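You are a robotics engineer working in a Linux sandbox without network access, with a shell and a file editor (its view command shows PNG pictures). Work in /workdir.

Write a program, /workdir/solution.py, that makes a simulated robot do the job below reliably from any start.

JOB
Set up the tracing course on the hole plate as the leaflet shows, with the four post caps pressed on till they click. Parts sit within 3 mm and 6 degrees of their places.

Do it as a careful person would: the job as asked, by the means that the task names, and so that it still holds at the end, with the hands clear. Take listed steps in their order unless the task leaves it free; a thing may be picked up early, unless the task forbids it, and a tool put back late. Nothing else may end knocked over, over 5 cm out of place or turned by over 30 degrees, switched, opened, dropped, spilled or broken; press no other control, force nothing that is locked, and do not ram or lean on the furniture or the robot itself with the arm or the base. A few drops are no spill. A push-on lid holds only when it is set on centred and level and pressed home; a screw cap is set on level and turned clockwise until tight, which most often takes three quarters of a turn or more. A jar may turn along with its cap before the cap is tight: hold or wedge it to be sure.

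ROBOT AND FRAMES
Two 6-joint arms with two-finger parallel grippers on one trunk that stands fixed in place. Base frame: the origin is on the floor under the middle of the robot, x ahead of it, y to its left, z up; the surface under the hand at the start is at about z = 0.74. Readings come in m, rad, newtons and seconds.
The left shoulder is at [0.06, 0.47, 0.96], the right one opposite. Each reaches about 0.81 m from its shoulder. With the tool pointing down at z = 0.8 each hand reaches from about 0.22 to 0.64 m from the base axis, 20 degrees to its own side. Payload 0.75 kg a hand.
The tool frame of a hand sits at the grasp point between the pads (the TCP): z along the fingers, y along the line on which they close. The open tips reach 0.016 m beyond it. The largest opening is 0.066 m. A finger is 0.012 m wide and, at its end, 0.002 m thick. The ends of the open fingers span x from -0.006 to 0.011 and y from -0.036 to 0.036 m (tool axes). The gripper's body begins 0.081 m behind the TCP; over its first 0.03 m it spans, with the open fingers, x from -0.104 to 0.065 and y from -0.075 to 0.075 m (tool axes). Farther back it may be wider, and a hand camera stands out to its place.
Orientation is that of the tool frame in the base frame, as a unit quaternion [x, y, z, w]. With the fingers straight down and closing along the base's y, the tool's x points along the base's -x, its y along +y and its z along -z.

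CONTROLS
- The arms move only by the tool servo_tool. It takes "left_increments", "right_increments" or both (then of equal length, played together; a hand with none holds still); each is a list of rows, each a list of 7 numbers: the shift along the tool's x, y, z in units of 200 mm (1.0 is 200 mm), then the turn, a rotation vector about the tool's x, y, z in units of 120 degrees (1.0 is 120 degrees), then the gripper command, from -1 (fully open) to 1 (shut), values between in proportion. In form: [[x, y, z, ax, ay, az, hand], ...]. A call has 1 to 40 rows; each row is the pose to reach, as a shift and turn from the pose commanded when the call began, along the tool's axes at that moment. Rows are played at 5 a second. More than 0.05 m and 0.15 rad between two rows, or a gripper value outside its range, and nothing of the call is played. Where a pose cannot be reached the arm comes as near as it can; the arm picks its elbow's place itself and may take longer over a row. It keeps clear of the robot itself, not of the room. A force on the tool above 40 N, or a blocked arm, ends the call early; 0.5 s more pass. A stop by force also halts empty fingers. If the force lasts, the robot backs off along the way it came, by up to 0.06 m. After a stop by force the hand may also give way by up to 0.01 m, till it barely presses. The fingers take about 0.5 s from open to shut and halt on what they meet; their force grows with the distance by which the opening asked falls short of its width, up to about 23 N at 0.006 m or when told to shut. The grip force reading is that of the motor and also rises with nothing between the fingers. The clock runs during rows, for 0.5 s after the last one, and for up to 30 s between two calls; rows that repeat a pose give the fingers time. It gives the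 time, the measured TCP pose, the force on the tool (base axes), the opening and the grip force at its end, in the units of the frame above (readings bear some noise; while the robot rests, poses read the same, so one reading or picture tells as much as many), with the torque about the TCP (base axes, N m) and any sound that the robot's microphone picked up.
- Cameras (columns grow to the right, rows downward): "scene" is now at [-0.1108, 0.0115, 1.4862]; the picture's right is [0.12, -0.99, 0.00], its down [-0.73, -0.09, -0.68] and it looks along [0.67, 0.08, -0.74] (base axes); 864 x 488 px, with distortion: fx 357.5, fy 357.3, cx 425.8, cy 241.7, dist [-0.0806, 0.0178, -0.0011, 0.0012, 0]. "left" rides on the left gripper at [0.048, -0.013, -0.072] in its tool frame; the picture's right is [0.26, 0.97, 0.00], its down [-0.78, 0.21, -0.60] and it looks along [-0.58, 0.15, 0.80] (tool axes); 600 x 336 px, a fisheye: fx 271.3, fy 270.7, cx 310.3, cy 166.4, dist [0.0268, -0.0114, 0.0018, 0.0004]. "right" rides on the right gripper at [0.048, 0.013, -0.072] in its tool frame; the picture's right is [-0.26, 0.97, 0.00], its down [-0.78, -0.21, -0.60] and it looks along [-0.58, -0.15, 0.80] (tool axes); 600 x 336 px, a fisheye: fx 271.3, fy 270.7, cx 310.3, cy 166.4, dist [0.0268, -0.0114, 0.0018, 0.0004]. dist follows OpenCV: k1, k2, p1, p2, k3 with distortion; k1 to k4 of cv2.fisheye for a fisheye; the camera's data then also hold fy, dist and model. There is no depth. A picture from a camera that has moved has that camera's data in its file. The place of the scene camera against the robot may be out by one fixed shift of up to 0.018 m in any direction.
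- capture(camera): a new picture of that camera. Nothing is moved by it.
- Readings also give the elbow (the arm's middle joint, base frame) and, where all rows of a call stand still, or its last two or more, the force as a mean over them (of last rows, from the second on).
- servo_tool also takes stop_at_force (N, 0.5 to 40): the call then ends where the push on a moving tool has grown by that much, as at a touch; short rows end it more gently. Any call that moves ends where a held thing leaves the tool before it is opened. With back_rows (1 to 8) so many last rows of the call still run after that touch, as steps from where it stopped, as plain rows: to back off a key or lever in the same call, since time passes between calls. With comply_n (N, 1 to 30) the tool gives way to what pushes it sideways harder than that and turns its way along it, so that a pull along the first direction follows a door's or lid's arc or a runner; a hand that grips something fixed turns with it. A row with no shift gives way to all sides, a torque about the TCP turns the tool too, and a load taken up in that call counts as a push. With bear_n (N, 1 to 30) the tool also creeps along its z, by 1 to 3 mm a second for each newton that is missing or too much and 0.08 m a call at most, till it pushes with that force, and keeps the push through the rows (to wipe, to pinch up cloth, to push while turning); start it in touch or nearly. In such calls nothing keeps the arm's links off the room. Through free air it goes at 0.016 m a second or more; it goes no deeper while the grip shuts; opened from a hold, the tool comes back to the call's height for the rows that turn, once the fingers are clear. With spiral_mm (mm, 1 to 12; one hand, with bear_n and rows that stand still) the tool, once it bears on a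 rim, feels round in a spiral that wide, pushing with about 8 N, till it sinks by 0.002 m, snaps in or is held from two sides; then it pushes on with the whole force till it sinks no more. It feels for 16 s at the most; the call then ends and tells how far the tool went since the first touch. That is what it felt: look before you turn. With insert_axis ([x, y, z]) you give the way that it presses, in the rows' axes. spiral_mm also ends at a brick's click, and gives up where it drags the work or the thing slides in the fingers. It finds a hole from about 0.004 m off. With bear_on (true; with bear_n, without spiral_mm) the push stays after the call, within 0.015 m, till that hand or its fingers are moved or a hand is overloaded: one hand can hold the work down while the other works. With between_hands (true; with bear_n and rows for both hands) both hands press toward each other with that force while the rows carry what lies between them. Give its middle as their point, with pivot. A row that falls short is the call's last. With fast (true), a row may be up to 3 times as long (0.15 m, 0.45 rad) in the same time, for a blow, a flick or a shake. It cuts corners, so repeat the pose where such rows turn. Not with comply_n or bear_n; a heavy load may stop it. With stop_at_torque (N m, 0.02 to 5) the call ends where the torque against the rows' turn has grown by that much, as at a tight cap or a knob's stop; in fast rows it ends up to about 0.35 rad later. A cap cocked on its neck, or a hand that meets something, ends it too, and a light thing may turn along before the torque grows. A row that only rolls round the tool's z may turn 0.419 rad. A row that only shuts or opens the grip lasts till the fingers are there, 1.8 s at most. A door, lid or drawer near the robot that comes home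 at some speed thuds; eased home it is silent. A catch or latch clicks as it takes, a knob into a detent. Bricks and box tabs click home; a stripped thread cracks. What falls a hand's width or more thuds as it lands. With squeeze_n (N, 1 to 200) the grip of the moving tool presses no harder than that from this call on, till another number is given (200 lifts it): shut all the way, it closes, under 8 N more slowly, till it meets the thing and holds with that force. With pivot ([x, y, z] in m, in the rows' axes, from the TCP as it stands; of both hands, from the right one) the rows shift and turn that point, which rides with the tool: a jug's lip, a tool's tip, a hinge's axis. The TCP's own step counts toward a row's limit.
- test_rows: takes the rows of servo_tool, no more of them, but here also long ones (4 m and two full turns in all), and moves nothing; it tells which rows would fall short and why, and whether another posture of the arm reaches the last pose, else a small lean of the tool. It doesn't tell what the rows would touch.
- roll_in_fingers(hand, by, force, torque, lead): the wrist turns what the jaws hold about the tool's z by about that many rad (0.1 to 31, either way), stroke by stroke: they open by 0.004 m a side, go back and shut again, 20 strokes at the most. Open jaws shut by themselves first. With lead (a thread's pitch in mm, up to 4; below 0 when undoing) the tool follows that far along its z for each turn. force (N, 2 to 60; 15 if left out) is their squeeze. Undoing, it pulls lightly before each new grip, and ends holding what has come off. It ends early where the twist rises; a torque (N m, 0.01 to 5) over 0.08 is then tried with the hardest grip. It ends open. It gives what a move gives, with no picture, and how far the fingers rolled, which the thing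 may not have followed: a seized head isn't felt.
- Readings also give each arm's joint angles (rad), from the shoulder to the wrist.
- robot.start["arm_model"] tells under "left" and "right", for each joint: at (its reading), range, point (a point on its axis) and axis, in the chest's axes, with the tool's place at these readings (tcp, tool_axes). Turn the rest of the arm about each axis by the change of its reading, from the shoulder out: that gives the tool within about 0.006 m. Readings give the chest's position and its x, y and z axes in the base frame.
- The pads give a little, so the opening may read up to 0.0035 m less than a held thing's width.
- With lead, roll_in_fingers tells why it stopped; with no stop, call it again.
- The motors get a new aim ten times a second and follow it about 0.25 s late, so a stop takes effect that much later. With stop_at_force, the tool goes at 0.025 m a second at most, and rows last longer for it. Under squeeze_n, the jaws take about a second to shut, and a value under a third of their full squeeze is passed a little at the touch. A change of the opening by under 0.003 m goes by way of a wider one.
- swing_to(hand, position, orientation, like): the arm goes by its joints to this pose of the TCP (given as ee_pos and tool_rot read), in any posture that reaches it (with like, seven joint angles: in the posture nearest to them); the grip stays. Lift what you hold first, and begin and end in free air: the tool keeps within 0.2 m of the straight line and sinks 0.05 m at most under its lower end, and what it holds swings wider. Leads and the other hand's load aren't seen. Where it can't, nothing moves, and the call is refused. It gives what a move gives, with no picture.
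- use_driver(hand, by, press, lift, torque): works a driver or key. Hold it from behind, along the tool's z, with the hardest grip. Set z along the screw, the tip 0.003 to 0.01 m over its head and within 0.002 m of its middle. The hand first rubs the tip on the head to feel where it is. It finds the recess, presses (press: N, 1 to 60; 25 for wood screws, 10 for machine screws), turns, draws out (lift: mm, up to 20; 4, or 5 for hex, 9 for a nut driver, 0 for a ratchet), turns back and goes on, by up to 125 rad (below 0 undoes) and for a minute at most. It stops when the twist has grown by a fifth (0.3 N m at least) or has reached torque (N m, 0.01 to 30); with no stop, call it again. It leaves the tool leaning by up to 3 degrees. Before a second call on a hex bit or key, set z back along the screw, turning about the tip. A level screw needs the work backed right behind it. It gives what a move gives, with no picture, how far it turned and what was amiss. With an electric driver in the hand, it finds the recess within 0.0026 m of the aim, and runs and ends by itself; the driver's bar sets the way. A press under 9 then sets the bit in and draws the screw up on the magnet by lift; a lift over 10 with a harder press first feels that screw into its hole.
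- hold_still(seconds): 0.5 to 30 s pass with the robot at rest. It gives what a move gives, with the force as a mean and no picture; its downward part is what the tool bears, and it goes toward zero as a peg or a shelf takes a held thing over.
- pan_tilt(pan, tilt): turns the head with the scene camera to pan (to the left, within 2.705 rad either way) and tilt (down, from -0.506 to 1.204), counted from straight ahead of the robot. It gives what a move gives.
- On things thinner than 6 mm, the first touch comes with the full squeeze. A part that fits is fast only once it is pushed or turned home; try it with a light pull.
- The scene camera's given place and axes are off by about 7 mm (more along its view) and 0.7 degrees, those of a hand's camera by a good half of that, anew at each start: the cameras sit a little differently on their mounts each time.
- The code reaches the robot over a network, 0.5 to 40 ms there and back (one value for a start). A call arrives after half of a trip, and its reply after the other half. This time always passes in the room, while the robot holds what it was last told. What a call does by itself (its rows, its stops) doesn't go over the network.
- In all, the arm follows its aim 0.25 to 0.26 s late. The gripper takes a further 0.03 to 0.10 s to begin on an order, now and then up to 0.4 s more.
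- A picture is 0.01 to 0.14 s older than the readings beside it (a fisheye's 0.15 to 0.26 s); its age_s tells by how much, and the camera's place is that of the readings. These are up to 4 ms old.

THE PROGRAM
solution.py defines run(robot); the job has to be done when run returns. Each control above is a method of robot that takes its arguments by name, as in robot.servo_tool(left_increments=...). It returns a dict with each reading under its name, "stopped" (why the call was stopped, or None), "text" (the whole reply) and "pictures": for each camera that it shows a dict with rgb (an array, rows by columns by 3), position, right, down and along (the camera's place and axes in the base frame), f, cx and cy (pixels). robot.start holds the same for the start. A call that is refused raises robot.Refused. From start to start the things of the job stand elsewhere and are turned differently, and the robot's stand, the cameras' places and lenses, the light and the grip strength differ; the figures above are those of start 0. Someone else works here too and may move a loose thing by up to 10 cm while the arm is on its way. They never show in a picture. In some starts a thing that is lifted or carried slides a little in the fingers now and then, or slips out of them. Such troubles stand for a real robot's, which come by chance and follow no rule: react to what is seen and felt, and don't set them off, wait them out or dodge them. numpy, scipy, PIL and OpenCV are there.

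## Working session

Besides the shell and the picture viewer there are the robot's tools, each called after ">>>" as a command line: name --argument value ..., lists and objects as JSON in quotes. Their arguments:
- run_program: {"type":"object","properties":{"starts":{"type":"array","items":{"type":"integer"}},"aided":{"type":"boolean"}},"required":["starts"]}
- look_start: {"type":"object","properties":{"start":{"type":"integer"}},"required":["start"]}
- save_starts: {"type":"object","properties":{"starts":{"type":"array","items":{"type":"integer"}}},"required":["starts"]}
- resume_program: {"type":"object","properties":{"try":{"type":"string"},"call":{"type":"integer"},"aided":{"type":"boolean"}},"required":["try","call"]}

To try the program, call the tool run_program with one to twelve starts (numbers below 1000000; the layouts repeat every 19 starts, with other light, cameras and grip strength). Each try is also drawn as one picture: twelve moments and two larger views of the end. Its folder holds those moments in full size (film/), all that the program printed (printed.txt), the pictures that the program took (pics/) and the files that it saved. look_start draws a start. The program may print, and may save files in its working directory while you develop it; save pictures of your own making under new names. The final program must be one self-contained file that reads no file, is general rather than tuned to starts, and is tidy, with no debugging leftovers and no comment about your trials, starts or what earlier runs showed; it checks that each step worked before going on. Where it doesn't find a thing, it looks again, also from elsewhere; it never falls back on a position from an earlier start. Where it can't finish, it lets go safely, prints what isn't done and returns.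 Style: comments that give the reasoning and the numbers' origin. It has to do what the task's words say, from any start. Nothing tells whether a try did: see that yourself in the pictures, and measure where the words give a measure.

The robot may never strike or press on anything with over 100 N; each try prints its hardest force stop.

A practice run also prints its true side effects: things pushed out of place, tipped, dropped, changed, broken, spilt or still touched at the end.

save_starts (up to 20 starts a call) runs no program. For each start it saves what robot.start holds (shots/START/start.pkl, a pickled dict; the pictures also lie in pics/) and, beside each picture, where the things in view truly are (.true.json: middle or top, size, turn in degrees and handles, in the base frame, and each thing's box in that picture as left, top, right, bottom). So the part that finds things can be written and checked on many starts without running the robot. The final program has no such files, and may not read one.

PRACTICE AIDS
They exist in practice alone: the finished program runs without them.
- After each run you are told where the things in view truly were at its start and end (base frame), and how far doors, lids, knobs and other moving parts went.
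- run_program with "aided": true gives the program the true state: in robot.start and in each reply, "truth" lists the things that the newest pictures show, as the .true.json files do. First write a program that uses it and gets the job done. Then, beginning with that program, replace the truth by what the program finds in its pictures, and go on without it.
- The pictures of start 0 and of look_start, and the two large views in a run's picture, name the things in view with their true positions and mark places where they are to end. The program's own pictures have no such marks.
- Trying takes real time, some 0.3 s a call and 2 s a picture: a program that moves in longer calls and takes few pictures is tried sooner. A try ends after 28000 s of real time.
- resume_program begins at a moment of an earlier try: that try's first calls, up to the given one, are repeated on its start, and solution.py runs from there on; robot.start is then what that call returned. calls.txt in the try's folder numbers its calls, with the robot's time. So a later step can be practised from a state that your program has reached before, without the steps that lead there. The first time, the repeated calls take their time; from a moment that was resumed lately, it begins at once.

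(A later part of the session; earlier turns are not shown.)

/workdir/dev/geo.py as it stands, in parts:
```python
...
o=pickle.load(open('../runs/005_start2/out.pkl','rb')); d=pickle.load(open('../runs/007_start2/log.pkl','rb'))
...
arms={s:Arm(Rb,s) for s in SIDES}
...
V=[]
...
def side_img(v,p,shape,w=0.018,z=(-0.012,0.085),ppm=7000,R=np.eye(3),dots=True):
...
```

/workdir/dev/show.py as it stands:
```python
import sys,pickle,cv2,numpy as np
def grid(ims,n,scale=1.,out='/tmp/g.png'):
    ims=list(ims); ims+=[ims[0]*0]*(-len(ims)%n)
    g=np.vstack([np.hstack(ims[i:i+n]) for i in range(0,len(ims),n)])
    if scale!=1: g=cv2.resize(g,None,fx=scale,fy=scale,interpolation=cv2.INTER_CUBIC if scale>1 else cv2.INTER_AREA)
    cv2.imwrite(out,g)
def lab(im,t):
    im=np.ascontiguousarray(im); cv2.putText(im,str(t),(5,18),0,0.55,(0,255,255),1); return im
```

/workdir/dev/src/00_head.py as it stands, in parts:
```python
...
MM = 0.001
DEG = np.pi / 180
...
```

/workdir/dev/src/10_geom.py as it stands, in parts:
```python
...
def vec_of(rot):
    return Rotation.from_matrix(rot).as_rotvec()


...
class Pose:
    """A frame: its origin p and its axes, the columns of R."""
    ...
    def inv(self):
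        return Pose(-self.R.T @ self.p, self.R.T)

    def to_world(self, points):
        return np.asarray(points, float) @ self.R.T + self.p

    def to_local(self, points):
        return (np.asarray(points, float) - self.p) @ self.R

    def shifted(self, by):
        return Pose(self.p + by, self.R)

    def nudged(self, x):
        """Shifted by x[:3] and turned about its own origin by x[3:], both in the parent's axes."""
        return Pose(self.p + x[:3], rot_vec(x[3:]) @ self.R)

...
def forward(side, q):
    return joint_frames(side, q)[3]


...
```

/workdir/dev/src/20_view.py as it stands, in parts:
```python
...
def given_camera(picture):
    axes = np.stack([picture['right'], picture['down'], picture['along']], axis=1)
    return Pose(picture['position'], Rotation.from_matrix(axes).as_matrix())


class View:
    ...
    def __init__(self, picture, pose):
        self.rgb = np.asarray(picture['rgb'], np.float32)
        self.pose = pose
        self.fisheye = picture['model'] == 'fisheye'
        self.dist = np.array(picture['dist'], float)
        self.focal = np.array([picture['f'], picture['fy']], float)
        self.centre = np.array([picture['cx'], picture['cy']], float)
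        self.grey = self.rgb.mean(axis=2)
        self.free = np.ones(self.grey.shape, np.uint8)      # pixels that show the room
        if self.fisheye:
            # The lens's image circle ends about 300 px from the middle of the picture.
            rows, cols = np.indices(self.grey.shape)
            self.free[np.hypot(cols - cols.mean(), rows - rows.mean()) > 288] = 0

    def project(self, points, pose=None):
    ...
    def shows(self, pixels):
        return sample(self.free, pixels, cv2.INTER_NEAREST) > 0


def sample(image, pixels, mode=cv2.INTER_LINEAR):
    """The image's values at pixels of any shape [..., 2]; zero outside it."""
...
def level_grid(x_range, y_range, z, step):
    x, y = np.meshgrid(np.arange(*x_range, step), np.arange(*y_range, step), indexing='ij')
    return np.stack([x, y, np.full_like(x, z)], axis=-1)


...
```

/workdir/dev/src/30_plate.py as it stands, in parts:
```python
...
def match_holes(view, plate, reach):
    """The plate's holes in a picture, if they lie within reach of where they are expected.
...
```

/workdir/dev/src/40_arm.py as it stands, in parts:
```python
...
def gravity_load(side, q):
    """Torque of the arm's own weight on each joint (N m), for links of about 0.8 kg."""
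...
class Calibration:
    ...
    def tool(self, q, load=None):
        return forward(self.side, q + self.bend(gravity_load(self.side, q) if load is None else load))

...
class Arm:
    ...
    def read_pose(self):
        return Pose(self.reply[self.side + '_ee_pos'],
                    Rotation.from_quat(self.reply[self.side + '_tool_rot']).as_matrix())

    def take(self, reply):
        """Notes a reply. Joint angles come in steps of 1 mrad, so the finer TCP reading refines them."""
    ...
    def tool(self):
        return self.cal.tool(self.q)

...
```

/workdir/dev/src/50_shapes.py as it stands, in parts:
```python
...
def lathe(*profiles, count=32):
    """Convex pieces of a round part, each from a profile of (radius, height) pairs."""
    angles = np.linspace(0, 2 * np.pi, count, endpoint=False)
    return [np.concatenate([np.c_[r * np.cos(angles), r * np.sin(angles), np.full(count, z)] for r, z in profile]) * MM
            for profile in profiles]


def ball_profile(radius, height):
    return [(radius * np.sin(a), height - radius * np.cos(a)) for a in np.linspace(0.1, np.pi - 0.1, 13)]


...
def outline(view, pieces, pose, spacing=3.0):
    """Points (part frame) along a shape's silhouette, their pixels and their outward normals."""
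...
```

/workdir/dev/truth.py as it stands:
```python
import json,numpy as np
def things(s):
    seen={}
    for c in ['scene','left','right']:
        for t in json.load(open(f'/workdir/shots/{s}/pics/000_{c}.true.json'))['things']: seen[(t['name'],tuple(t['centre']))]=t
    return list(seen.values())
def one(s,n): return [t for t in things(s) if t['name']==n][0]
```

```bash
cd /workdir/dev && cat e4.py devlog.py lib.py geo.py
```

```text
def radial(side,p,tilt,dyaw=0.): return tool_axes(heading(np.asarray(p)-shoulder(side))+dyaw,tilt)
def park(a): a.swing(Pose([0.33,-0.48*SIDES[a.side],1.03],tool_axes(0,0)))
def ok(a,pose):
    q=a.cal.motors(pose); return q is not None and q[2]>0.5 and q[1]<1.19 and q[4]>0.35 and abs(q[5])<2.9
def startup(robot):
    arms={s:Arm(robot,s) for s in SIDES}
    for a in arms.values(): park(a)
    robot.pan_tilt(pan=-0.1,tilt=0.9)
    pic=robot.capture(camera='scene')['pictures']['scene']; scene=View(pic,given_camera(pic))
    plate=find_plate(scene); sight=[]
    for s,a in arms.items():
        for k,(tilt,dyaw,dist) in enumerate([(0.1,0,0.22),(0.0,-0.9,0.14),(0.45,-0.6,0.12),(0.5,0,0.25),(0.45,0.6,0.12),(0.0,0.9,0.14),(-0.25,0,0.16),(0.25,0,0.1)]):
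            R=radial(s,plate.p,tilt,dyaw); p=plate.p-(R@a.cal.mount.R)[:,2]*dist; p[2]=max(p[2],0.89)
            back=unit((shoulder(s)-p)*[1,1,0])
            while not ok(a,Pose(p,R)): p=p+back*0.01
            a.line(Pose(p,R),step=0.04); a.drive([a.commanded]); v=a.look()
            m=match_holes(v,plate,0.08 if k==0 else 0.03)
            if m is None: print('none',s,k); continue
            print(s,k,len(m[0]),(m[2].p-v.pose.p)*1000,vec_of(m[2].R@v.pose.R.T)/DEG)
            sight.append((s,a.q,plate.inv()*m[2])); plate=calibrate(arms,plate,sight)
        park(a)
    print('plate',plate.p,heading(plate.R[:,0])/DEG)
    for s,a in arms.items(): print(s,a.cal.x[:6]/DEG,a.cal.x[6:9]/MM,a.cal.x[9:]/DEG)
    return arms,plate,scene,sight
import pickle as _pk
class Logged:
    """dev only: records every call"""
    def __init__(s,robot): s._r=robot; s.log=[]; s.start=robot.start; s.Refused=robot.Refused; s.notes=[]
    def __getattr__(s,n):
        f=getattr(s._r,n)
        def g(**kw):
            r=f(**kw); s.log.append((n,kw,r)); return r
        return g
    def save(s,**extra): _pk.dump(dict(log=s.log,start=s.start,**extra),open('log.pkl','wb'))
import glob,pickle,json,sys,time
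for f in sorted(glob.glob('/workdir/dev/src/*.py')): exec(compile(open(f).read(),f,'exec'))
from show import grid as show_grid, lab
from truth import things, one
np.set_printoptions(precision=3,suppress=True,linewidth=170)
def loadpic(path):
    p=json.load(open(path[:-4]+'.json')); p['rgb']=cv2.imread(path)[...,::-1].copy(); return p
from lib import *
o=pickle.load(open('../runs/005_start2/out.pkl','rb')); d=pickle.load(open('../runs/007_start2/log.pkl','rb'))
class Rb: start=o[0]['read']
arms={s:Arm(Rb,s) for s in SIDES}
try:
    cal,plate=pickle.load(open('cal2.pkl','rb')); plate=Pose(*plate)
    for s in SIDES: arms[s].cal=Calibration(s,cal[s])
except FileNotFoundError:
    for s in SIDES: arms[s].cal=Calibration(s,d['cal'][s])
    plate=Pose([0.481,0.005,0.762],rot_z(-97.5*DEG)); sight=[(s,q,Pose(p,R)) for s,q,p,R in d['sight']]
    for e in o:
        a=arms[e['side']]; a.take(e['read']); v=View(e['pic'],a.tool*a.cal.mount)
        if e['tag']=='plate':
            m=match_holes(v,plate,0.02); sight.append((a.side,a.q,plate.inv()*m[2]))
    plate=calibrate(arms,plate,sight); pickle.dump(({s:a.cal.x for s,a in arms.items()},(plate.p,plate.R)),open('cal2.pkl','wb'))
    print(plate.p,heading(plate.R[:,0])/DEG)
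    for s,a in arms.items(): print(s,a.cal.x[:6]/DEG,a.cal.x[6:9]/MM,a.cal.x[9:]/DEG)
V=[]
for e in o:
    a=arms[e['side']]; a.take(e['read']); V.append(View(e['pic'],a.tool*a.cal.mount))
def side_img(v,p,shape,w=0.018,z=(-0.012,0.085),ppm=7000,R=np.eye(3),dots=True):
    p=np.array(p); t=unit(np.cross(p-v.pose.p,UP))
    a,b=np.meshgrid(np.arange(-w,w,1/ppm),np.arange(z[1],z[0],-1/ppm))
    im=sample(v.rgb,v.project(p+a[...,None]*t+b[...,None]*UP),cv2.INTER_CUBIC); im=np.ascontiguousarray(np.clip(im*1.3,0,255)[...,::-1]).astype(np.uint8)
    if dots:
        pts,px,n=outline(v,shape,Pose(p,R)); X=Pose(p,R).to_world(pts); nrm=np.cross(t,UP); r=X-v.pose.p; Y=v.pose.p+r*(((p-v.pose.p)@nrm)/(r@nrm))[:,None]-p
        for y in Y: cv2.circle(im,(int(round((y@t+w)*ppm)),int(round((z[1]-y[2])*ppm))),1,(255,0,255),-1)
    for k in range(0,81,10): cv2.line(im,(0,int((z[1]-k*MM)*ppm)),(12,int((z[1]-k*MM)*ppm)),(0,255,255),1)
    return im
if __name__=='__main__':
    L=[(27,[0.331,-0.178,0.74],'cone'),(28,[0.641,-0.12,0.74],'ball'),(26,[0.417,-0.404,0.74],'teach'),(22,[0.565,-0.255,0.748],'post'),(24,[0.405,-0.255,0.762],'cap'),(55,[0.354,0.229,0.762],'ring')]
    show_grid([side_img(V[k],p,SHAPES[n]) for k,p,n in L],6)
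```

View /tmp/g.png

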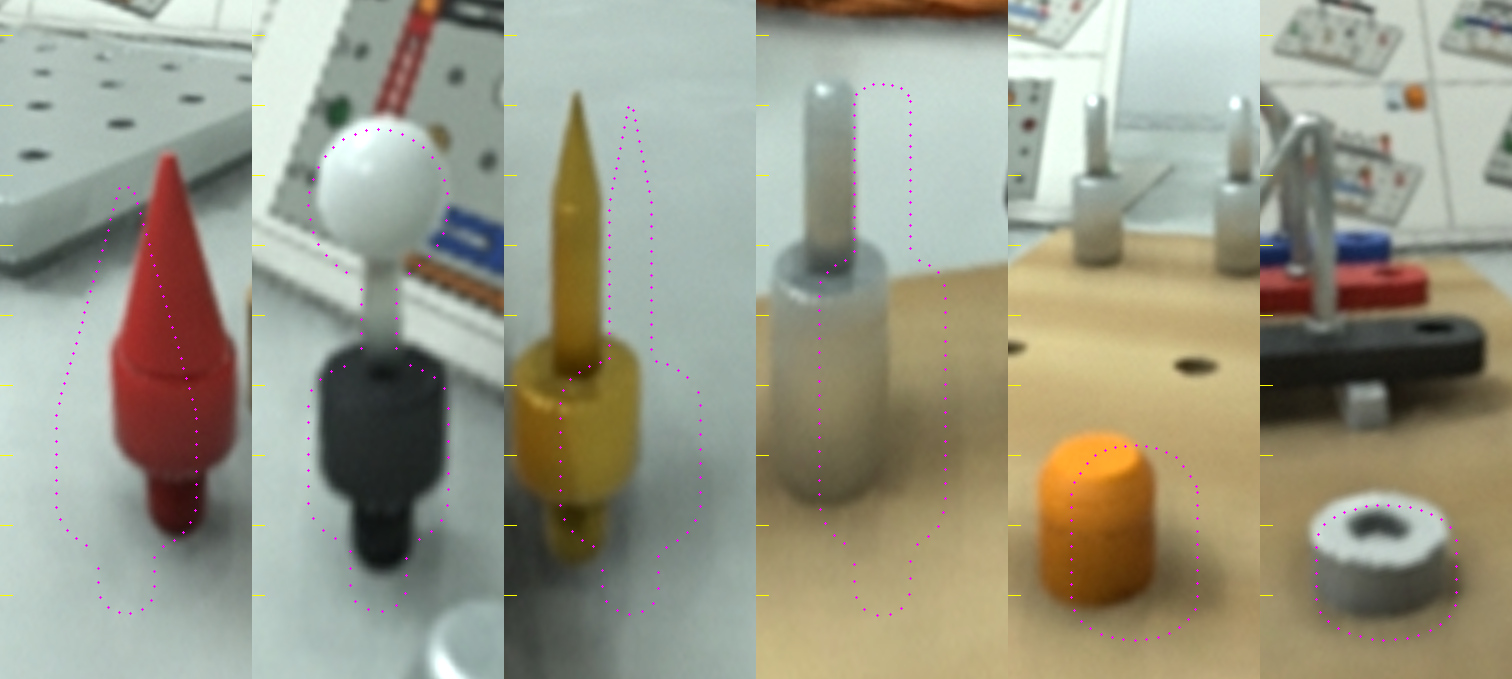

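```bash
cd /workdir/dev && cat show.py truth.py reach.py; python -c "
import json;d=json.load(open('../shots/2/pics/000_scene.true.json'));print(json.dumps(d)[:3500])"; ls ../runs ../runs/008_start3
```

```text
import sys,pickle,cv2,numpy as np
def grid(ims,n,scale=1.,out='/tmp/g.png'):
    ims=list(ims); ims+=[ims[0]*0]*(-len(ims)%n)
    g=np.vstack([np.hstack(ims[i:i+n]) for i in range(0,len(ims),n)])
    if scale!=1: g=cv2.resize(g,None,fx=scale,fy=scale,interpolation=cv2.INTER_CUBIC if scale>1 else cv2.INTER_AREA)
    cv2.imwrite(out,g)
def lab(im,t):
    im=np.ascontiguousarray(im); cv2.putText(im,str(t),(5,18),0,0.55,(0,255,255),1); return im
import json,numpy as np
def things(s):
    seen={}
    for c in ['scene','left','right']:
        for t in json.load(open(f'/workdir/shots/{s}/pics/000_{c}.true.json'))['things']: seen[(t['name'],tuple(t['centre']))]=t
    return list(seen.values())
def one(s,n): return [t for t in things(s) if t['name']==n][0]
from base0 import *
from truth import *
def mt(side,p,m=0.012):
    for t in range(0,70,2):
        if ik(side,p,radial_R(side,p,np.radians(t)),m) is not None: return t
    return 99
def mtc(side,c,u,off=0.045):
    for t in range(0,60,2):
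        for sg in (1,-1):
            for o in (-off,0,off):
                yaw=np.arctan2(sg*u[1],sg*u[0]); R=tool_R(yaw,np.radians(t)); w=c+o*u-0.2*R[:,2]-shoulder(side)
                if np.linalg.norm(w)<0.6058-0.012: return t
    return 99
for s in range(19):
    P=one(s,'hole plate'); c=np.array(P['centre']); W=Rz(np.radians(P['yaw']))
    H=lambda x,y,z: np.r_[(c+W@[x,y,0])[:2],z]
    pins=[H(-.1,-.02,.775),H(.1,.02,.775),H(-.02,-.02,.775),H(.02,.02,.775)]; posts=[H(-.06,-.06,.81),H(-.06,.06,.81),H(.06,-.06,.81),H(.06,.06,.81)]
    con=[(H(0,.06,.80),W[:,0]),(H(0,-.06,.80),W[:,0]),(H(-.06,0,.81),W[:,1])]
    f=lambda L:' '.join('%2d'%v for v in L)
    print('%2d'%s,'pins R',f(mt('right',p) for p in pins),'L',f(mt('left',p) for p in pins),'| posts R',f(mt('right',p) for p in posts),'L',f(mt('left',p) for p in posts),'| con L',f(mtc('left',*k) for k in con),'R',f(mtc('right',*k) for k in con),'| pick',f(min(mt(sd,np.r_[t['centre'][:2],0.762]) for sd in SG) for t in things(s) if t['name'] in('start cone','finish cone','gauge ball','teach point')))
{"time_s": 0.0, "things": [{"name": "hole plate", "centre": [0.481, 0.005, 0.753], "size": [0.25, 0.18, 0.027], "yaw": -98.0, "tilt": 0, "foot_top_z": [0.74, 0.767], "box": [382, 186, 516, 278]}, {"name": "start cone", "centre": [0.63, -0.185, 0.769], "size": [0.02, 0.02, 0.058], "yaw": -139.0, "tilt": 0, "foot_top_z": [0.74, 0.798], "box": [534, 172, 544, 190]}, {"name": "gauge ball", "centre": [0.641, -0.12, 0.773], "size": [0.02, 0.02, 0.066], "yaw": 104.0, "tilt": 0, "foot_top_z": [0.74, 0.806], "box": [506, 162, 518, 186]}, {"name": "teach point", "centre": [0.417, -0.404, 0.775], "size": [0.02, 0.02, 0.07], "yaw": -93.0, "tilt": 0, "foot_top_z": [0.74, 0.81], "box": [649, 254, 666, 276]}, {"name": "finish cone", "centre":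 [0.331, -0.178, 0.769], "size": [0.02, 0.02, 0.058], "yaw": -169.0, "tilt": 0, "foot_top_z": [0.74, 0.798], "box": [538, 284, 550, 303]}, {"name": "course post", "centre": [0.565, -0.205, 0.784], "size": [0.018, 0.018, 0.072], "yaw": -90.0, "tilt": 0, "foot_top_z": [0.748, 0.82], "box": [546, 185, 558, 208]}, {"name": "course post", "centre": [0.565, -0.255, 0.784], "size": [0.018, 0.018, 0.072], "yaw": -90.0, "tilt": 0, "foot_top_z": [0.748, 0.82], "box": [569, 187, 583, 210]}, {"name": "course post", "centre": [0.565, -0.305, 0.784], "size": [0.018, 0.018, 0.072], "yaw": -90.0, "tilt": 0, "foot_top_z": [0.748, 0.82], "box": [592, 190, 606, 212]}, {"name": "course post", "centre": [0.565, -0.355, 0.784], "size": [0.018, 0.018, 0.072], "yaw": -90.0, "tilt": 0, "foot_top_z": [0.748, 0.82], "box": [615, 192, 627, 214]}, {"name": "wave contour", "centre": [0.53, 0.269, 0.801], "size": [0.142, 0.022, 0.062], "yaw": -88.0, "tilt": 0, "foot_top_z": [0.77, 0.832], "box": [299, 174, 364, 201]}, {"name": "zigzag contour", "centre": [0.421, 0.266, 0.803], "size": [0.142, 0.022, 0.065], "yaw": -88.0, "tilt": 0, "foot_top_z": [0.77, 0.835], "box": [285, 214, 355, 241]}, {"name": "arch contour", "centre": [0.475, 0.268, 0.806], "size": [0.142, 0.022, 0.072], "yaw": -88.0, "tilt": 0, "foot_top_z": [0.77, 0.842], "box": [292, 189, 360, 220]}, {"name": "spacer ring", "centre": [0.352, 0.299, 0.766], "size": [0.02, 0.02, 0.008], "yaw": -88.0, "tilt": 0, "foot_top_z": [0.762, 0.77], "box": [289, 256, 301, 266]}, {"name": "spacer ring", "centre": [0.354, 0.229, 0.766], "size": [0.02, 0.02, 0.008], "yaw": -88.0, "tilt": 0, "foot_top_z": [0.762, 0.77], "box": [325, 259, 336, 269]}, {"name": "post cap", "centre": [0.405, -0.205, 0.771], "size": [0.018, 0.018, 0.018], "yaw": -90.0, "tilt": 0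, "foot_top_z": [0.762, 0.78], "box": [551, 256, 563, 268]}, {"name": "post cap", "centre": [0.405, -0.255, 0.771], "size": [0.018, 0.018, 0.018], "yaw": -90.0, "tilt": 0, "foot_top_z": [0.762, 0.78], "box": [576, 258, 588, 271]}]}
../runs:
002_start1
003_start2
004_start2
005_start2
006_start2
007_start2
008_start3

../runs/008_start3:
calls.txt
film
film.png
pics
printed.txt
solution.py
```

```bash
cd /workdir/dev && cat > src/55_fit.py <<'EOF'


# ---------------------------------------------------------------- fitting a shape to pictures

SLIDE = np.array([30 * MM, 30 * MM, 0, 0, 0, 0])       # a round part that stands on a known level


def edge_strength(view, pixels, normals):
    """Relative change of colour per pixel across a line with these normals."""
    change = sample(view.slope_x, pixels) * normals[..., :1] + sample(view.slope_y, pixels) * normals[..., 1:]
    return np.sqrt(np.sum(change ** 2, axis=-1))


def find_edges(view, pixels, normals, reach):
    """For each point of an outline: how far out along its normal the edge lies, and a weight."""
    steps = np.linspace(-reach, reach, int(8 * reach) + 1)
    strength = edge_strength(view, pixels[:, None] + steps[:, None] * normals[:, None], normals[:, None])
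    is_peak = (strength[:, 1:-1] >= strength[:, :-2]) & (strength[:, 1:-1] > strength[:, 2:])
    merit = is_peak * np.sqrt(strength[:, 1:-1]) * np.exp(-(steps[1:-1] / reach) ** 2)
    best, rows = merit.argmax(axis=1) + 1, np.arange(len(pixels))
    before, peak, after = (strength[rows, best + k] for k in (-1, 0, 1))
    finer = np.clip(0.5 * (after - before) / np.maximum(2 * peak - before - after, 1e-9), -0.5, 0.5)
    weight = (merit.max(axis=1) > 0) * peak ** 2 / (peak ** 2 + 0.03 ** 2)
    return steps[best] + finer * (steps[1] - steps[0]), weight


def fit_shape(views, pieces, start, spread, reaches=(4, 3, 2, 1.5)):
    """Moves a shape onto its edges in the views; returns its pose and the share of its outline found.

    spread gives the uncertainty of start: three shifts and three turns along the part's own axes.
    """
    x, found = np.zeros(6), 0.0

    def place(values):
        return start * Pose().nudged(values * spread)

    for reach in reaches:
        slopes, gaps, weights = [], [], []
        for view in views:
            points, pixels, normals = outline(view, pieces, place(x))
            seen = view.shows(pixels)
            points, pixels, normals = points[seen], pixels[seen], normals[seen]
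            gap, weight = find_edges(view, pixels, normals, reach)
            moved = [view.project(place(x + 0.01 * e).to_world(points)) - pixels for e in np.eye(6)]
            slopes.append(np.sum(np.array(moved) * normals, axis=2).T / 0.01)
            gaps.append(gap)
            weights.append(weight)
        slope, gap, weight = map(np.concatenate, (slopes, gaps, weights))
        if len(gap) < 6:
            return start, 0.0
        step = np.zeros(6)
        for width in (reach, reach / 2, reach / 4, reach / 4):
            trust = weight / (1 + ((gap - slope @ step) / width) ** 2) ** 2 / 0.8 ** 2
            step = np.linalg.solve((slope.T * trust) @ slope + np.eye(6), (slope.T * trust) @ gap - x)
        x = x + step
        found = np.mean(weight * (np.abs(gap - slope @ step) < 0.8))
    return place(x), found


def best_shift(view, pieces, pose, shifts):
    """Edge score (0 to 1) of a shape for each of these shifts."""
    points, _, normals = outline(view, pieces, pose)
    pixels = view.project(pose.to_world(points)[None] + shifts[:, None])
    strength, seen = edge_strength(view, pixels, normals[None]), view.shows(pixels)
    return np.sum(seen * strength / (strength + 0.04), axis=1) / (0.7 * seen.sum(axis=1) + 0.3 * len(points))
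EOF
python - <<'EOF'
import re
s=open('/workdir/dev/src/20_view.py').read()
s=s.replace("""        self.free = np.ones(self.grey.shape, np.uint8)      # pixels that show the room
""","""        logs = np.log(cv2.GaussianBlur(self.rgb, (0, 0), 0.6) + 25)
        self.slope_x, self.slope_y = (cv2.Scharr(logs, -1, *order) / 32 for order in ((1, 0), (0, 1)))
        self.free = np.ones(self.grey.shape, np.uint8)      # pixels that show the room
""")
open('/workdir/dev/src/20_view.py','w').write(s)
EOF
cat > geo2.py <<'EOF'
from geo import *
L=[([27,29],[0.331,-0.178,0.74],'cone'),([28,29],[0.641,-0.12,0.74],'ball'),([26,29],[0.417,-0.404,0.74],'teach'),([22,23,29],[0.565,-0.255,0.748],'post'),([24,25,29],[0.405,-0.255,0.762],'cap'),([55,56,57],[0.354,0.229,0.762],'ring')]
ims=[]
for ks,p,n in L:
    sh=level_grid((-.022,.022),(-.022,.022),0,0.001).reshape(-1,3); P=Pose(p); shape=SHAPES[n][1:] if n=='post' else SHAPES[n]
    sc=best_shift(V[ks[0]],shape,P,sh); P=P.shifted(sh[sc.argmax()])
    F,f=fit_shape([V[k] for k in ks[:1]],shape,P,SLIDE)
    G,g=fit_shape([V[k] for k in ks],shape,F,SLIDE+[0,0,.01,0,0,0])
    print(n,sc.max().round(2),(F.p-p)*1000,round(f,2),(G.p-p)*1000,round(g,2),V[ks[0]].pose.p-p)
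    ims.append(side_img(V[ks[0]],F.p,shape))
show_grid(ims,6)
EOF
python geo2.py
```

```text
cone 0.86 [16.511  1.508  0.   ] 0.46 [18.377  2.789 -2.777] 0.46 [-0.096 -0.061  0.099]
ball 0.82 [4.317 3.409 0.   ] 0.55 [ 6.754  6.095 -0.792] 0.58 [-0.104 -0.109  0.117]
teach 0.82 [10.93   5.282  0.   ] 0.54 [11.7    4.96  -0.451] 0.5 [-0.119  0.038  0.108]
post 0.62 [5.16  6.892 0.   ] 0.47 [ 6.555  6.693 -1.716] 0.33 [-0.119  0.027  0.116]
cap 0.78 [4.452 7.64  0.   ] 0.4 [ 5.818  6.928 -0.688] 0.25 [-0.117 -0.034  0.081]
ring 0.76 [4.406 0.339 0.   ] 0.84 [ 4.535  0.379 -0.084] 0.45 [-0.127  0.02   0.076]
```

View /tmp/g.png

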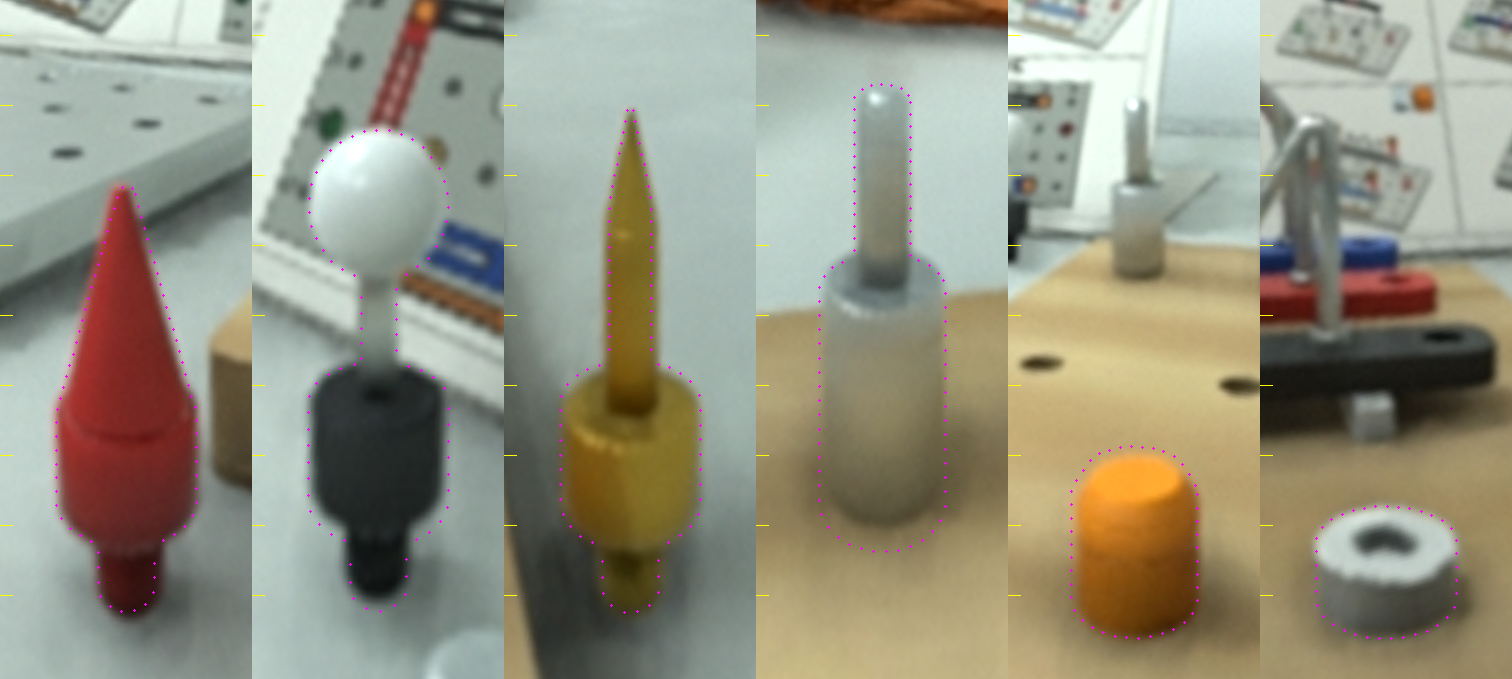

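```bash
cd /workdir/dev && cat > dims.py <<'EOF'
from geo import *
from scipy.spatial import cKDTree
def pinshape(kind):
    if kind=='cone': return dict(rp=4,hp=14,rb=10,hb=26,rc=9,rt=0.8), lambda d: lathe([(d['rp']-1,0),(d['rp'],1),(d['rp'],d['hp'])],[(d['rb']-.5,d['hp']),(d['rb'],d['hp']+.5),(d['rb'],d['hb']-.5),(d['rb']-.5,d['hb'])],[(d['rc'],d['hb']),(d['rt'],58)])
    if kind=='ball': return dict(rp=4,hp=14,rb=10,hb=28,rs=2.5,R=10), lambda d: lathe([(d['rp']-1,0),(d['rp'],1),(d['rp'],d['hp'])],[(d['rb']-.5,d['hp']),(d['rb'],d['hp']+.5),(d['rb'],d['hb']-.5),(d['rb']-.5,d['hb'])],[(d['rs'],d['hb']),(d['rs'],47)],ball_profile(d['R'],66-d['R']))
    if kind=='teach': return dict(rp=4,hp=14,rb=10,hb=28,rs=3.5,hs=56), lambda d: lathe([(d['rp']-1,0),(d['rp'],1),(d['rp'],d['hp'])],[(d['rb']-.5,d['hp']),(d['rb'],d['hp']+.5),(d['rb'],d['hb']-.5),(d['rb']-.5,d['hb'])],[(d['rs'],d['hb']),(d['rs'],d['hs']),(0.3,70)])
    if kind=='post': return dict(rb=9,hb=44,rs=4,c=1,h0=14), lambda d: lathe([(d['rb']-.5,d['h0']),(d['rb'],d['h0']+.5),(d['rb'],d['hb']-.5),(d['rb']-.5,d['hb'])],[(d['rs'],d['hb']),(d['rs'],72-d['c']),(d['rs']-d['c'],72)])
    if kind=='cap': return dict(rb=9,hb=15,rt=7,H=18), lambda d: lathe([(d['rb'],0),(d['rb'],d['hb']),(d['rt'],d['H'])])
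    if kind=='ring': return dict(rb=10,H=8), lambda d: lathe([(d['rb'],0),(d['rb'],d['H'])])
L=[([0.3475,-0.1765,0.74],'cone'),([0.637,-0.178,0.74],'cone'),([0.6475,-0.114,0.74],'ball'),([0.428,-0.399,0.74],'teach'),([0.572,-0.248,0.748],'post'),([0.573,-0.298,0.748],'post'),([0.411,-0.248,0.762],'cap'),([0.412,-0.298,0.762],'cap'),([0.3585,0.2294,0.762],'ring')]
for p,n in L:
    d0,mk=pinshape(n); keys=list(d0); p=np.array(p); use=[]
    for k,v in enumerate(V):
        c=v.pose.to_local(p+[0,0,.02]); px=v.project(p+[0,0,.02])
        if c[2]>0 and np.linalg.norm(c)<0.3 and v.shows(px[None])[0]:
            sh=level_grid((-.008,.008),(-.008,.008),0,0.001).reshape(-1,3)
            sc=best_shift(v,mk(d0),Pose(p),sh); F,f=fit_shape([v],mk(d0),Pose(p+sh[sc.argmax()]),SLIDE)
            if f>0.35 and sc.max()>0.55: use.append((k,F.p))
    use=sorted(use,key=lambda u:np.linalg.norm(V[u[0]].pose.p-p))[:6]
    x=np.r_[[d0[k] for k in keys],np.concatenate([(u[1]-p)*1000 for u in use])]; m=len(keys)
    for reach in (3,2,1.5):
        E=[]
        for i,(k,_) in enumerate(use):
            pts,px,nr=outline(V[k],mk(dict(zip(keys,x))),Pose(p+x[m+3*i:m+3*i+3]*MM),1.5); g,w=find_edges(V[k],px,nr,reach); E.append((px+g[:,None]*nr,w*V[k].shows(px)))
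        def res(x):
            out=[(x[:m]-[d0[k] for k in keys])/3]; P=x[m:].reshape(-1,3); out.append(((P-P.mean(0))/1.0).ravel()*3); out.append([P.mean(0)[2]*3])
            for i,(k,_) in enumerate(use):
                pts,px,nr=outline(V[k],mk(dict(zip(keys,x))),Pose(p+P[i]*MM),0.5); j=cKDTree(px).query(E[i][0])[1]
                out.append(np.sum((E[i][0]-px[j])*nr[j],1)*np.sqrt(E[i][1])/0.5)
            return np.concatenate(out)
        x=least_squares(res,x,loss='cauchy',diff_step=None,x_scale=1,max_nfev=6,jac=lambda x:np.array([(res(x+.15*e)-res(x-.15*e))/.3 for e in np.eye(len(x))]).T).x
    print(n,{k:round(float(a),2) for k,a in zip(keys,x)},[(u[0],round(np.linalg.norm(V[u[0]].pose.p-p),2)) for u in use]); print('   ',x[m:].round(1))
EOF
time python dims.py
```

```text
cone {'rp': 4.25, 'hp': 13.6, 'rb': 9.39, 'hb': 27.77, 'rc': 7.96, 'rt': 0.73} [(27, np.float64(0.16)), (25, np.float64(0.17)), (14, np.float64(0.18)), (3, np.float64(0.19)), (29, np.float64(0.25)), (11, np.float64(0.25))]
    [-4.3 -2.3  3.1 -7.6  1.3  1.1 -8.3  2.  -0.2 -7.5  1.1 -0.1 -8.8  3.  -4.7 -8.9  1.2 -0.4]
cone {'rp': 4.11, 'hp': 11.8, 'rb': 9.26, 'hb': 25.72, 'rc': 8.08, 'rt': 0.15} [(28, np.float64(0.16)), (22, np.float64(0.23)), (1, np.float64(0.27)), (9, np.float64(0.27)), (16, np.float64(0.27)), (8, np.float64(0.3))]
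    [-1.  -1.4  2.4 -0.6 -0.6  2.9 -0.7  0.1  2.1 -0.5 -0.4  2.4 -0.7 -0.7  1.2  0.  -0.4  2.4]
ball {'rp': 4.12, 'hp': 13.56, 'rb': 9.3, 'hb': 27.31, 'rs': 2.92, 'R': 10.37} [(28, np.float64(0.2)), (9, np.float64(0.27)), (1, np.float64(0.28)), (16, np.float64(0.28)), (15, np.float64(0.31))]
    [ 0.6  0.5 -1.   1.4  0.3 -0.6  1.2  1.1 -1.4  1.2  0.6 -1.5  1.6  1.1 -0.4]
teach {'rp': 4.0, 'hp': 14.08, 'rb': 9.3, 'hb': 27.82, 'rs': 3.5, 'hs': 52.75} [(26, np.float64(0.17)), (24, np.float64(0.21)), (25, np.float64(0.22)), (29, np.float64(0.26))]
    [-0.2  0.1 -0.2 -0.1  2.8 -0.3  0.7 -0.  -0.   1.  -2.2 -0.3]
post {'rb': 8.85, 'hb': 43.39, 'rs': 3.8, 'c': 2.04, 'h0': 13.26} [(22, np.float64(0.17)), (29, np.float64(0.27)), (8, np.float64(0.28)), (24, np.float64(0.3)), (6, np.float64(0.3)), (0, np.float64(0.3))]
    [ 2.3 -0.9 -0.4  2.  -2.  -0.1  1.9 -1.3 -0.3  2.   5.2 -0.2  2.  -1.3 -0.3  2.  -0.4  0.4]
post {'rb': 8.64, 'hb': 43.28, 'rs': 3.73, 'c': 2.08, 'h0': 12.48} [(29, np.float64(0.28)), (26, np.float64(0.3))]
    [ 1.8 -1.8  0.1  1.8  1.1 -0.3]
cap {'rb': 8.42, 'hb': 14.22, 'rt': 6.31, 'H': 17.08} [(25, np.float64(0.13)), (24, np.float64(0.15)), (26, np.float64(0.19)), (29, np.float64(0.2)), (42, np.float64(0.28))]
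    [ 2.3 -2.7  1.9 -0.7  0.3 -0.8  1.9 -2.5 -0.2  3.6 -3.6 -1.   3.4 -4.3 -0. ]
cap {'rb': 8.51, 'hb': 13.42, 'rt': 7.17, 'H': 16.47} [(25, np.float64(0.14)), (26, np.float64(0.16)), (27, np.float64(0.2)), (29, np.float64(0.21))]
    [ 2.9 -2.5 -0.   2.2 -2.1 -0.4  3.  -6.8  3.6  3.4 -4.7 -3. ]
ring {'rb': 9.75, 'H': 7.96} [(56, np.float64(0.12)), (52, np.float64(0.13)), (55, np.float64(0.15)), (57, np.float64(0.26)), (33, np.float64(0.28)), (10, np.float64(0.29))]
    [-1.   2.2  0.2 -1.9  1.4  0.9 -1.5  0.3  0.8 -0.1  4.1  0.9 -2.9  2.2  1.1 -1.9  2.5  1.2]
real	1m9.372s
user	1m14.840s
sys	0m1.327s
```

```bash
cd /workdir/dev && python - <<'EOF'
s=open('/workdir/dev/src/20_view.py').read()
s=s.replace("""        logs = np.log(cv2.GaussianBlur(self.rgb, (0, 0), 0.6) + 25)
        self.slope_x, self.slope_y = (cv2.Scharr(logs, -1, *order) / 32 for order in ((1, 0), (0, 1)))
""","""        smooth = cv2.GaussianBlur(self.rgb, (0, 0), 0.6)
        level = 32 * (cv2.GaussianBlur(self.grey, (0, 0), 5)[..., None] + 25)
        self.slope_x, self.slope_y = (cv2.Scharr(smooth, -1, *order) / level for order in ((1, 0), (0, 1)))
""")
open('/workdir/dev/src/20_view.py','w').write(s)
s=open('dims.py').read()
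s=s.replace("[:6]","[:3]").replace("([0.637,-0.178,0.74],'cone'),","([0.636,-0.1785,0.74],'cone'),").replace("([0.573,-0.298,0.748],'post'),","").replace("round(np.linalg.norm(V[u[0]].pose.p-p),2)","float(round(np.linalg.norm(V[u[0]].pose.p-p),2))")
open('dims.py','w').write(s)
EOF
time python dims.py; python - <<'EOF'
import sys; sys.path.insert(0,'/workdir/dev')
import os; os.chdir('/workdir/dev')
from geo import *
for k in list(range(22,30))+list(range(52,58)):
    e=o[k]; a=arms[e['side']]; a.take(e['read']); print(k,e['tag'],a.q/DEG,gravity_load(a.side,a.q), e['pic'].get('age_s'))
EOF
```

```text
cone {'rp': 4.0, 'hp': 14.0, 'rb': 9.78, 'hb': 27.68, 'rc': 9.0, 'rt': 0.55} [(27, 0.16), (25, 0.17), (14, 0.18)]
    [-0.9 -0.4 -0.  -7.9  2.4 -0.6 -7.5  1.7  0.7]
cone {'rp': 4.18, 'hp': 12.2, 'rb': 9.57, 'hb': 26.5, 'rc': 8.45, 'rt': 0.59} [(28, 0.16), (22, 0.23), (1, 0.27)]
    [ 1.9  0.1 -0.1  2.   0.3  0.6  2.1  0.3 -0.2]
ball {'rp': 4.38, 'hp': 13.63, 'rb': 9.53, 'hb': 27.67, 'rs': 2.89, 'R': 10.26} [(28, 0.2), (9, 0.27), (1, 0.28)]
    [ 0.5  0.4 -1.1  1.   0.2 -0.5  0.7  1.  -1.2]
teach {'rp': 4.15, 'hp': 13.78, 'rb': 9.56, 'hb': 27.76, 'rs': 3.71, 'hs': 53.34} [(26, 0.17), (24, 0.21), (25, 0.22)]
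    [-0.4  0.2  0.  -0.2  2.8 -0.1  0.7 -0.1 -0. ]
post {'rb': 8.93, 'hb': 42.95, 'rs': 3.86, 'c': 2.82, 'h0': 12.92} [(22, 0.17), (29, 0.27), (8, 0.28)]
    [ 2.3 -0.9 -0.1  2.  -2.  -0.1  2.  -1.4 -0.2]
cap {'rb': 8.66, 'hb': 14.42, 'rt': 6.31, 'H': 17.58} [(25, 0.13), (24, 0.15), (26, 0.19)]
    [ 2.8 -2.7  0.6 -0.8  0.4 -0.9  1.3 -3.   0.1]
cap {'rb': 8.71, 'hb': 13.84, 'rt': 6.25, 'H': 17.79} [(25, 0.14), (24, 0.15), (26, 0.16)]
    [ 2.7 -2.2  0.7  0.3  0.8 -1.   1.5 -2.5  0.1]
ring {'rb': 9.72, 'H': 7.99} [(56, 0.12), (52, 0.13), (55, 0.15)]
    [-0.9  2.2 -0.3 -1.3  1.4  0.1 -1.   0.1  0.4]
22 post [ 29.717  27.68  102.695 -25.713  26.006  44.185] [0.    7.257 3.188 0.121 0.277 0.   ] 0.202
23 post [18.823 38.299 75.391  0.005 66.764  0.823] [ 0.     8.325  3.396 -0.    -0.007 -0.   ] 0.216
24 cap [ 33.274  10.427 140.403 -14.494   1.1    15.587] [0.    4.594 2.203 0.002 0.379 0.   ] 0.199
25 cap [32.596 32.39  93.212  0.17  72.046  0.18 ] [ 0.     7.238  2.768 -0.002 -0.253 -0.   ] 0.201
26 teach [  19.41     5.061  147.67  -103.068   10.451  121.023] [ 0.     3.925  2.108  0.067 -0.219  0.   ] 0.205
27 cone [ 47.956  10.698 142.411   2.915  -4.415  -2.01 ] [0.    4.532 2.113 0.001 0.432 0.   ] 0.199
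28 ball [ 22.373  43.471  74.075  29.215  41.175 -55.981] [ 0.     8.917  3.629 -0.237  0.232  0.   ] 0.2
29 board [26.693 29.519 81.807  0.956 87.585  1.899] [ 0.     7.42   3.191 -0.013 -0.27  -0.   ] 0.202
52 contour [ 47.882   9.265 133.345 -51.62   26.71   91.517] [ 0.     4.791  2.523  0.178 -0.017  0.   ] 0.231
53 contour [27.884 27.38  86.604  5.668 77.205 28.829] [ 0.     7.278  3.235 -0.073 -0.162  0.   ] 0.258
54 contour [  9.87   14.74  112.378  21.231  48.45  -81.275] [ 0.     5.889  3.053 -0.18   0.034  0.   ] 0.248
55 ring [ 53.806  10.101 143.086 -65.217  20.667 108.391] [ 0.     4.274  1.918  0.12  -0.115  0.   ] 0.237
56 ring [ 37.11   29.905 102.369   8.165  63.802  21.587] [ 0.     6.786  2.524 -0.079 -0.233  0.   ] 0.239
57 board [31.208 18.266 90.254  1.193 89.893  4.182] [ 0.     6.45   3.26  -0.016 -0.263 -0.   ] 0.243
real	0m26.477s
user	0m24.999s
sys	0m1.704s
```

```bash
cd /workdir/dev && cat > cal3.py <<'EOF'
from geo import *
sight=[(s,q,Pose(p,R)) for s,q,p,R in d['sight']]
for e,v in zip(o,V):
    a=arms[e['side']]; a.take(e['read'])
    if e['tag']=='plate':
        m=match_holes(v,plate,0.02); sight.append((a.side,a.q,plate.inv()*m[2]))
pickle.dump([(s,q,c.p,c.R) for s,q,c in sight],open('sight2.pkl','wb'))
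for s,a in arms.items(): print(s,a.cal.x[:6]/DEG,a.cal.x[6:9]/MM,a.cal.x[9:]/DEG)
for s,q,c in sorted(sight,key=lambda t:gravity_load(t[0],t[1])[4]):
    if s=='right':
        T=arms[s].cal.tool(q); m=T*arms[s].cal.mount; w=plate*c
        print((q/DEG).round(0),gravity_load(s,q)[1:5].round(2),'tilt %2.0f'%(np.arccos(-T.R[2,2])/DEG),((w.p-m.p)/MM).round(1),(vec_of(w.R@m.R.T)/DEG).round(2))
EOF
python cal3.py
```

```text
left [ 0.16   0.704 -0.668 -2.457  0.432  2.384] [-4.725 -3.398  4.89 ] [-0.347 -0.069 -0.001 -0.032  0.165  0.054]
right [ 1.802  0.84  -0.852 -3.403 -2.537  3.257] [-0.818  2.139  4.053] [-0.038 -0.181  0.037 -0.029  0.071 -0.1  ]
[ 49.  50.  39.   4. 108.  -1.] [ 9.17  3.47 -0.06 -0.25] tilt 15 [-0.2  0.4  0.1] [-0.04 -0.01 -0.  ]
[ 45.  43.  53.  -2.  90. -29.] [ 8.86  3.61  0.04 -0.09] tilt  7 [-0.7 -0.2  0.3] [-0.05  0.15 -0.04]
[51. 50. 43.  0. 91.  3.] [ 9.35  3.64 -0.   -0.06] tilt  4 [-0.2  0.4 -0.2] [ 0.01  0.02 -0.05]
[47. 47. 57.  0. 81.  4.] [ 9.05  3.56 -0.01 -0.06] tilt  3 [-0.3 -0.1 -0. ] [ 0.06 -0.06  0.07]
[48. 50. 53.  0. 81.  6.] [ 9.26  3.56 -0.   -0.06] tilt  3 [ 0.4  0.3 -0.2] [-0.06  0.01  0.07]
[ 54.  43.  53.  -1.  87. -10.] [ 8.91  3.65  0.01 -0.05] tilt  4 [ 0.2  0.1 -0.1] [ 0.05  0.04 -0.04]
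[ 49.  41.  64.  -0.  77. -16.] [ 8.68  3.53  0.   -0.04] tilt  3 [ 0.4  0.  -0.1] [0.13 0.03 0.15]
[54. 56. 31.  3. 96. 55.] [ 9.63  3.67 -0.05 -0.04] tilt  0 [-0.3 -0.  -0.5] [ 0.03 -0.08  0.15]
[ 42.  52.  38.   3.  92. -60.] [ 9.48  3.68 -0.05 -0.04] tilt  0 [ 0.3 -0.1  0.3] [-0.03  0.15  0.06]
[53. 51. 44. -0. 86. -7.] [ 9.42  3.68  0.   -0.02] tilt  4 [0.5 0.2 0.2] [ 0.05 -0.04 -0.06]
[ 40.  44.  60.   1.  76. -36.] [ 8.92  3.61 -0.01  0.  ] tilt  4 [0.2 0.  1.2] [-0.15 -0.06 -0.09]
[ 63.  40.  73. -17.  62.  70.] [8.57 3.5  0.2  0.05] tilt 20 [ 0.9 -0.1 -0.3] [-0.09 -0.05 -0.04]
[59. 45. 55. -3. 76. 30.] [9.1  3.72 0.05 0.06] tilt  9 [-0.1  0.1 -0.5] [0.03 0.04 0.09]
[45. 41. 68.  1. 67. -7.] [ 8.7   3.58 -0.01  0.06] tilt  7 [-0.4 -0.5  0.2] [ 0.2  -0.11 -0.06]
[ 62.  51.  51. -15.  71.  63.] [9.48 3.73 0.2  0.08] tilt 20 [ 0.1 -0.7 -0.5] [ 0.02 -0.02  0.36]
[53. 27. 78. -0. 69.  4.] [7.69 3.67 0.01 0.08] tilt  9 [-0.6  0.1 -0.4] [ 0.02 -0.07 -0.03]
[ 41.  41.  68.   7.  63. -37.] [ 8.74  3.61 -0.08  0.1 ] tilt 10 [0.1 0.1 0.4] [-0.02 -0.01 -0.02]
[ 51.  31.  81.   3.  59. -13.] [ 7.92  3.57 -0.03  0.13] tilt 11 [0.7 0.4 0.6] [-0.32  0.09 -0.16]
[ 47.  37.  77.   9.  57. -39.] [ 8.37  3.52 -0.1   0.13] tilt 13 [-0.  -0.4  0. ] [ 0.03 -0.04 -0.14]
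[ 35.  30.  83.  27.  53. -61.] [ 7.9   3.64 -0.27  0.15] tilt 26 [-0.3  0.1  0.5] [ 0.1  -0.09 -0.05]
[49. 29. 88. -0. 52.  2.] [7.66 3.44 0.   0.15] tilt 13 [-0.2  0.6  0.4] [ 0.07  0.06 -0.02]
[ 60.  36.  73. -19.  59.  55.] [8.44 3.72 0.23 0.16] tilt 26 [-0.1  0.  -0.8] [-0.02 -0.11  0.01]
[ 37.  31.  90.  20.  46. -53.] [ 7.76  3.39 -0.18  0.16] tilt 20 [0.6 0.2 0.7] [-0.31 -0.19  0.12]
[48. 36. 70.  3. 63. -2.] [ 8.5   3.75 -0.04  0.17] tilt 14 [-0.3 -0.1  0.1] [ 0.04 -0.02 -0.05]
[ 58.  29.  94. -12.  44.  36.] [7.48 3.29 0.1  0.17] tilt 19 [-0.2 -0.1 -0.5] [-0.05  0.07  0.03]
[47. 32. 83.  1. 52. -1.] [ 8.01  3.57 -0.01  0.2 ] tilt 16 [-0.1 -0.3  0.2] [ 0.05  0.03 -0.03]
[55. 33. 80. -3. 53. 12.] [8.14 3.61 0.04 0.2 ] tilt 17 [-0.1 -0.4 -0.5] [0.03 0.   0.  ]
[47. 29. 96.  4. 35. -9.] [ 7.5   3.33 -0.03  0.29] tilt 23 [0.4 0.3 0.1] [ 0.    0.04 -0.16]
[ 57.  16. 118.  -7.  21.  12.] [6.   3.   0.03 0.34] tilt 27 [0.  0.4 0.1] [-0.21  0.13 -0.07]
[ 54.   5. 124.  -5.  26.  11.] [5.07 3.26 0.03 0.36] tilt 29 [-0.6 -0.1 -0.7] [ 0.09 -0.05 -0.01]
```

```bash
cd /workdir/dev && cat > chk.py <<'EOF'
from geo import *
for k in list(range(20,30))+list(range(52,58)):
    e=o[k]; a=arms[e['side']]; a.take(e['read']); g=given_camera(e['pic']); m=a.read_pose().inv()*g
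    print(k,(m.p/MM).round(1),(vec_of(m.R)/DEG).round(2), ((forward(a.side,a.q).p-a.read_pose().p)/MM).round(2))
ims=[side_img(V[k],[0.340,-0.1745,0.74],SHAPES['cone'],w=0.025,ppm=5000) for k in (3,14,25,27,29,41)]
show_grid(ims,6)
EOF
python chk.py; sed -n 1,41p e2.py | tail -22
```

```text
20 [ 48.2  13.2 -72.5] [-25.86 -33.27 100.84] [-0.07 -0.08  0.08]
21 [ 48.5  13.9 -72.4] [-25.74 -33.34 100.81] [-0.    0.01 -0.01]
22 [ 48.7  13.5 -72.7] [-25.58 -33.29 100.94] [ 0.13 -0.04  0.03]
23 [ 48.7  13.5 -72.5] [-25.72 -33.12 100.82] [ 0.01 -0.1   0.13]
24 [ 48.6  13.5 -72.4] [-25.72 -33.25 100.88] [ 0.08  0.05 -0.01]
25 [ 48.4  13.5 -72.3] [-25.69 -33.27 100.88] [-0.01 -0.01  0.11]
26 [ 49.   13.3 -73.1] [-25.6  -33.22 100.81] [0.   0.   0.02]
27 [ 48.5  13.3 -72.2] [-25.63 -33.27 100.93] [ 0.22  0.01 -0.04]
28 [ 48.2  13.3 -72.3] [-25.75 -33.27 100.88] [0.03 0.06 0.  ]
29 [ 48.6  13.7 -72.2] [-25.79 -33.21 100.85] [-0.05 -0.02  0.05]
52 [ 48.8 -12.  -73.1] [-31.08 -23.96  72.54] [-0.05  0.07 -0.02]
53 [ 49.3 -11.9 -72.7] [-31.17 -23.86  72.46] [ 0.1  -0.08 -0.05]
54 [ 48.9 -13.5 -73.3] [-31.08 -23.93  72.49] [-0.17  0.    0.04]
55 [ 49.  -12.  -73.1] [-31.22 -23.91  72.44] [-0.14  0.1   0.09]
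56 [ 49.3 -12.  -72.3] [-31.13 -23.84  72.37] [-0.07 -0.05  0.05]
57 [ 49.6 -12.7 -72.4] [-31.13 -23.94  72.42] [-0.17  0.04 -0.08]
            t=np.array([0.481,0.005,0.76])+rng.uniform(-0.05,0.05,3)*[1,1,0]
            R=radial_R(s,t,rng.uniform(-0.1,0.6),rng.uniform(-0.8,0.8)); c,C=cam_in_tool(s); p=t-(R@C)[:,2]*rng.uniform(0.07,0.2)
            if ik(s,p,R,0.012) is None or p[2]<0.85: continue
            shot(s,p,R,'plate'); n+=1
        if s=='right':
            near(s,[0.565,-0.255,0.81],0.5,-0.3,0.05,'post')
            near(s,[0.565,-0.305,0.81],0.0,0,0.04,'post')
            near(s,[0.405,-0.255,0.775],0.5,0,0.06,'cap')
            near(s,[0.405,-0.255,0.775],-0.3,0,0.04,'cap')
            near(s,[0.417,-0.404,0.79],0.55,-0.2,0.05,'teach')
            near(s,[0.331,-0.178,0.78],0.55,0,0.05,'cone')
            near(s,[0.641,-0.12,0.79],0.55,0.5,0.09,'ball')
            near(s,[0.48,-0.28,0.76],-0.3,0,0.15,'board')
        else:
            near(s,[0.421,0.266,0.80],0.5,0.5,0.08,'contour')
            near(s,[0.475,0.268,0.80],-0.2,0.5,0.10,'contour')
            near(s,[0.475,0.268,0.80],0.3,-0.9,0.11,'contour')
            near(s,[0.353,0.265,0.765],0.45,0.5,0.07,'ring')
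            near(s,[0.354,0.229,0.765],-0.3,0.5,0.04,'ring')
            near(s,[0.45,0.27,0.76],-0.3,0,0.2,'board')
        a=A[s]; a.go([a.p[0],a.p[1],0.95]); home(s)
    pickle.dump(out,open('out.pkl','wb'))
```

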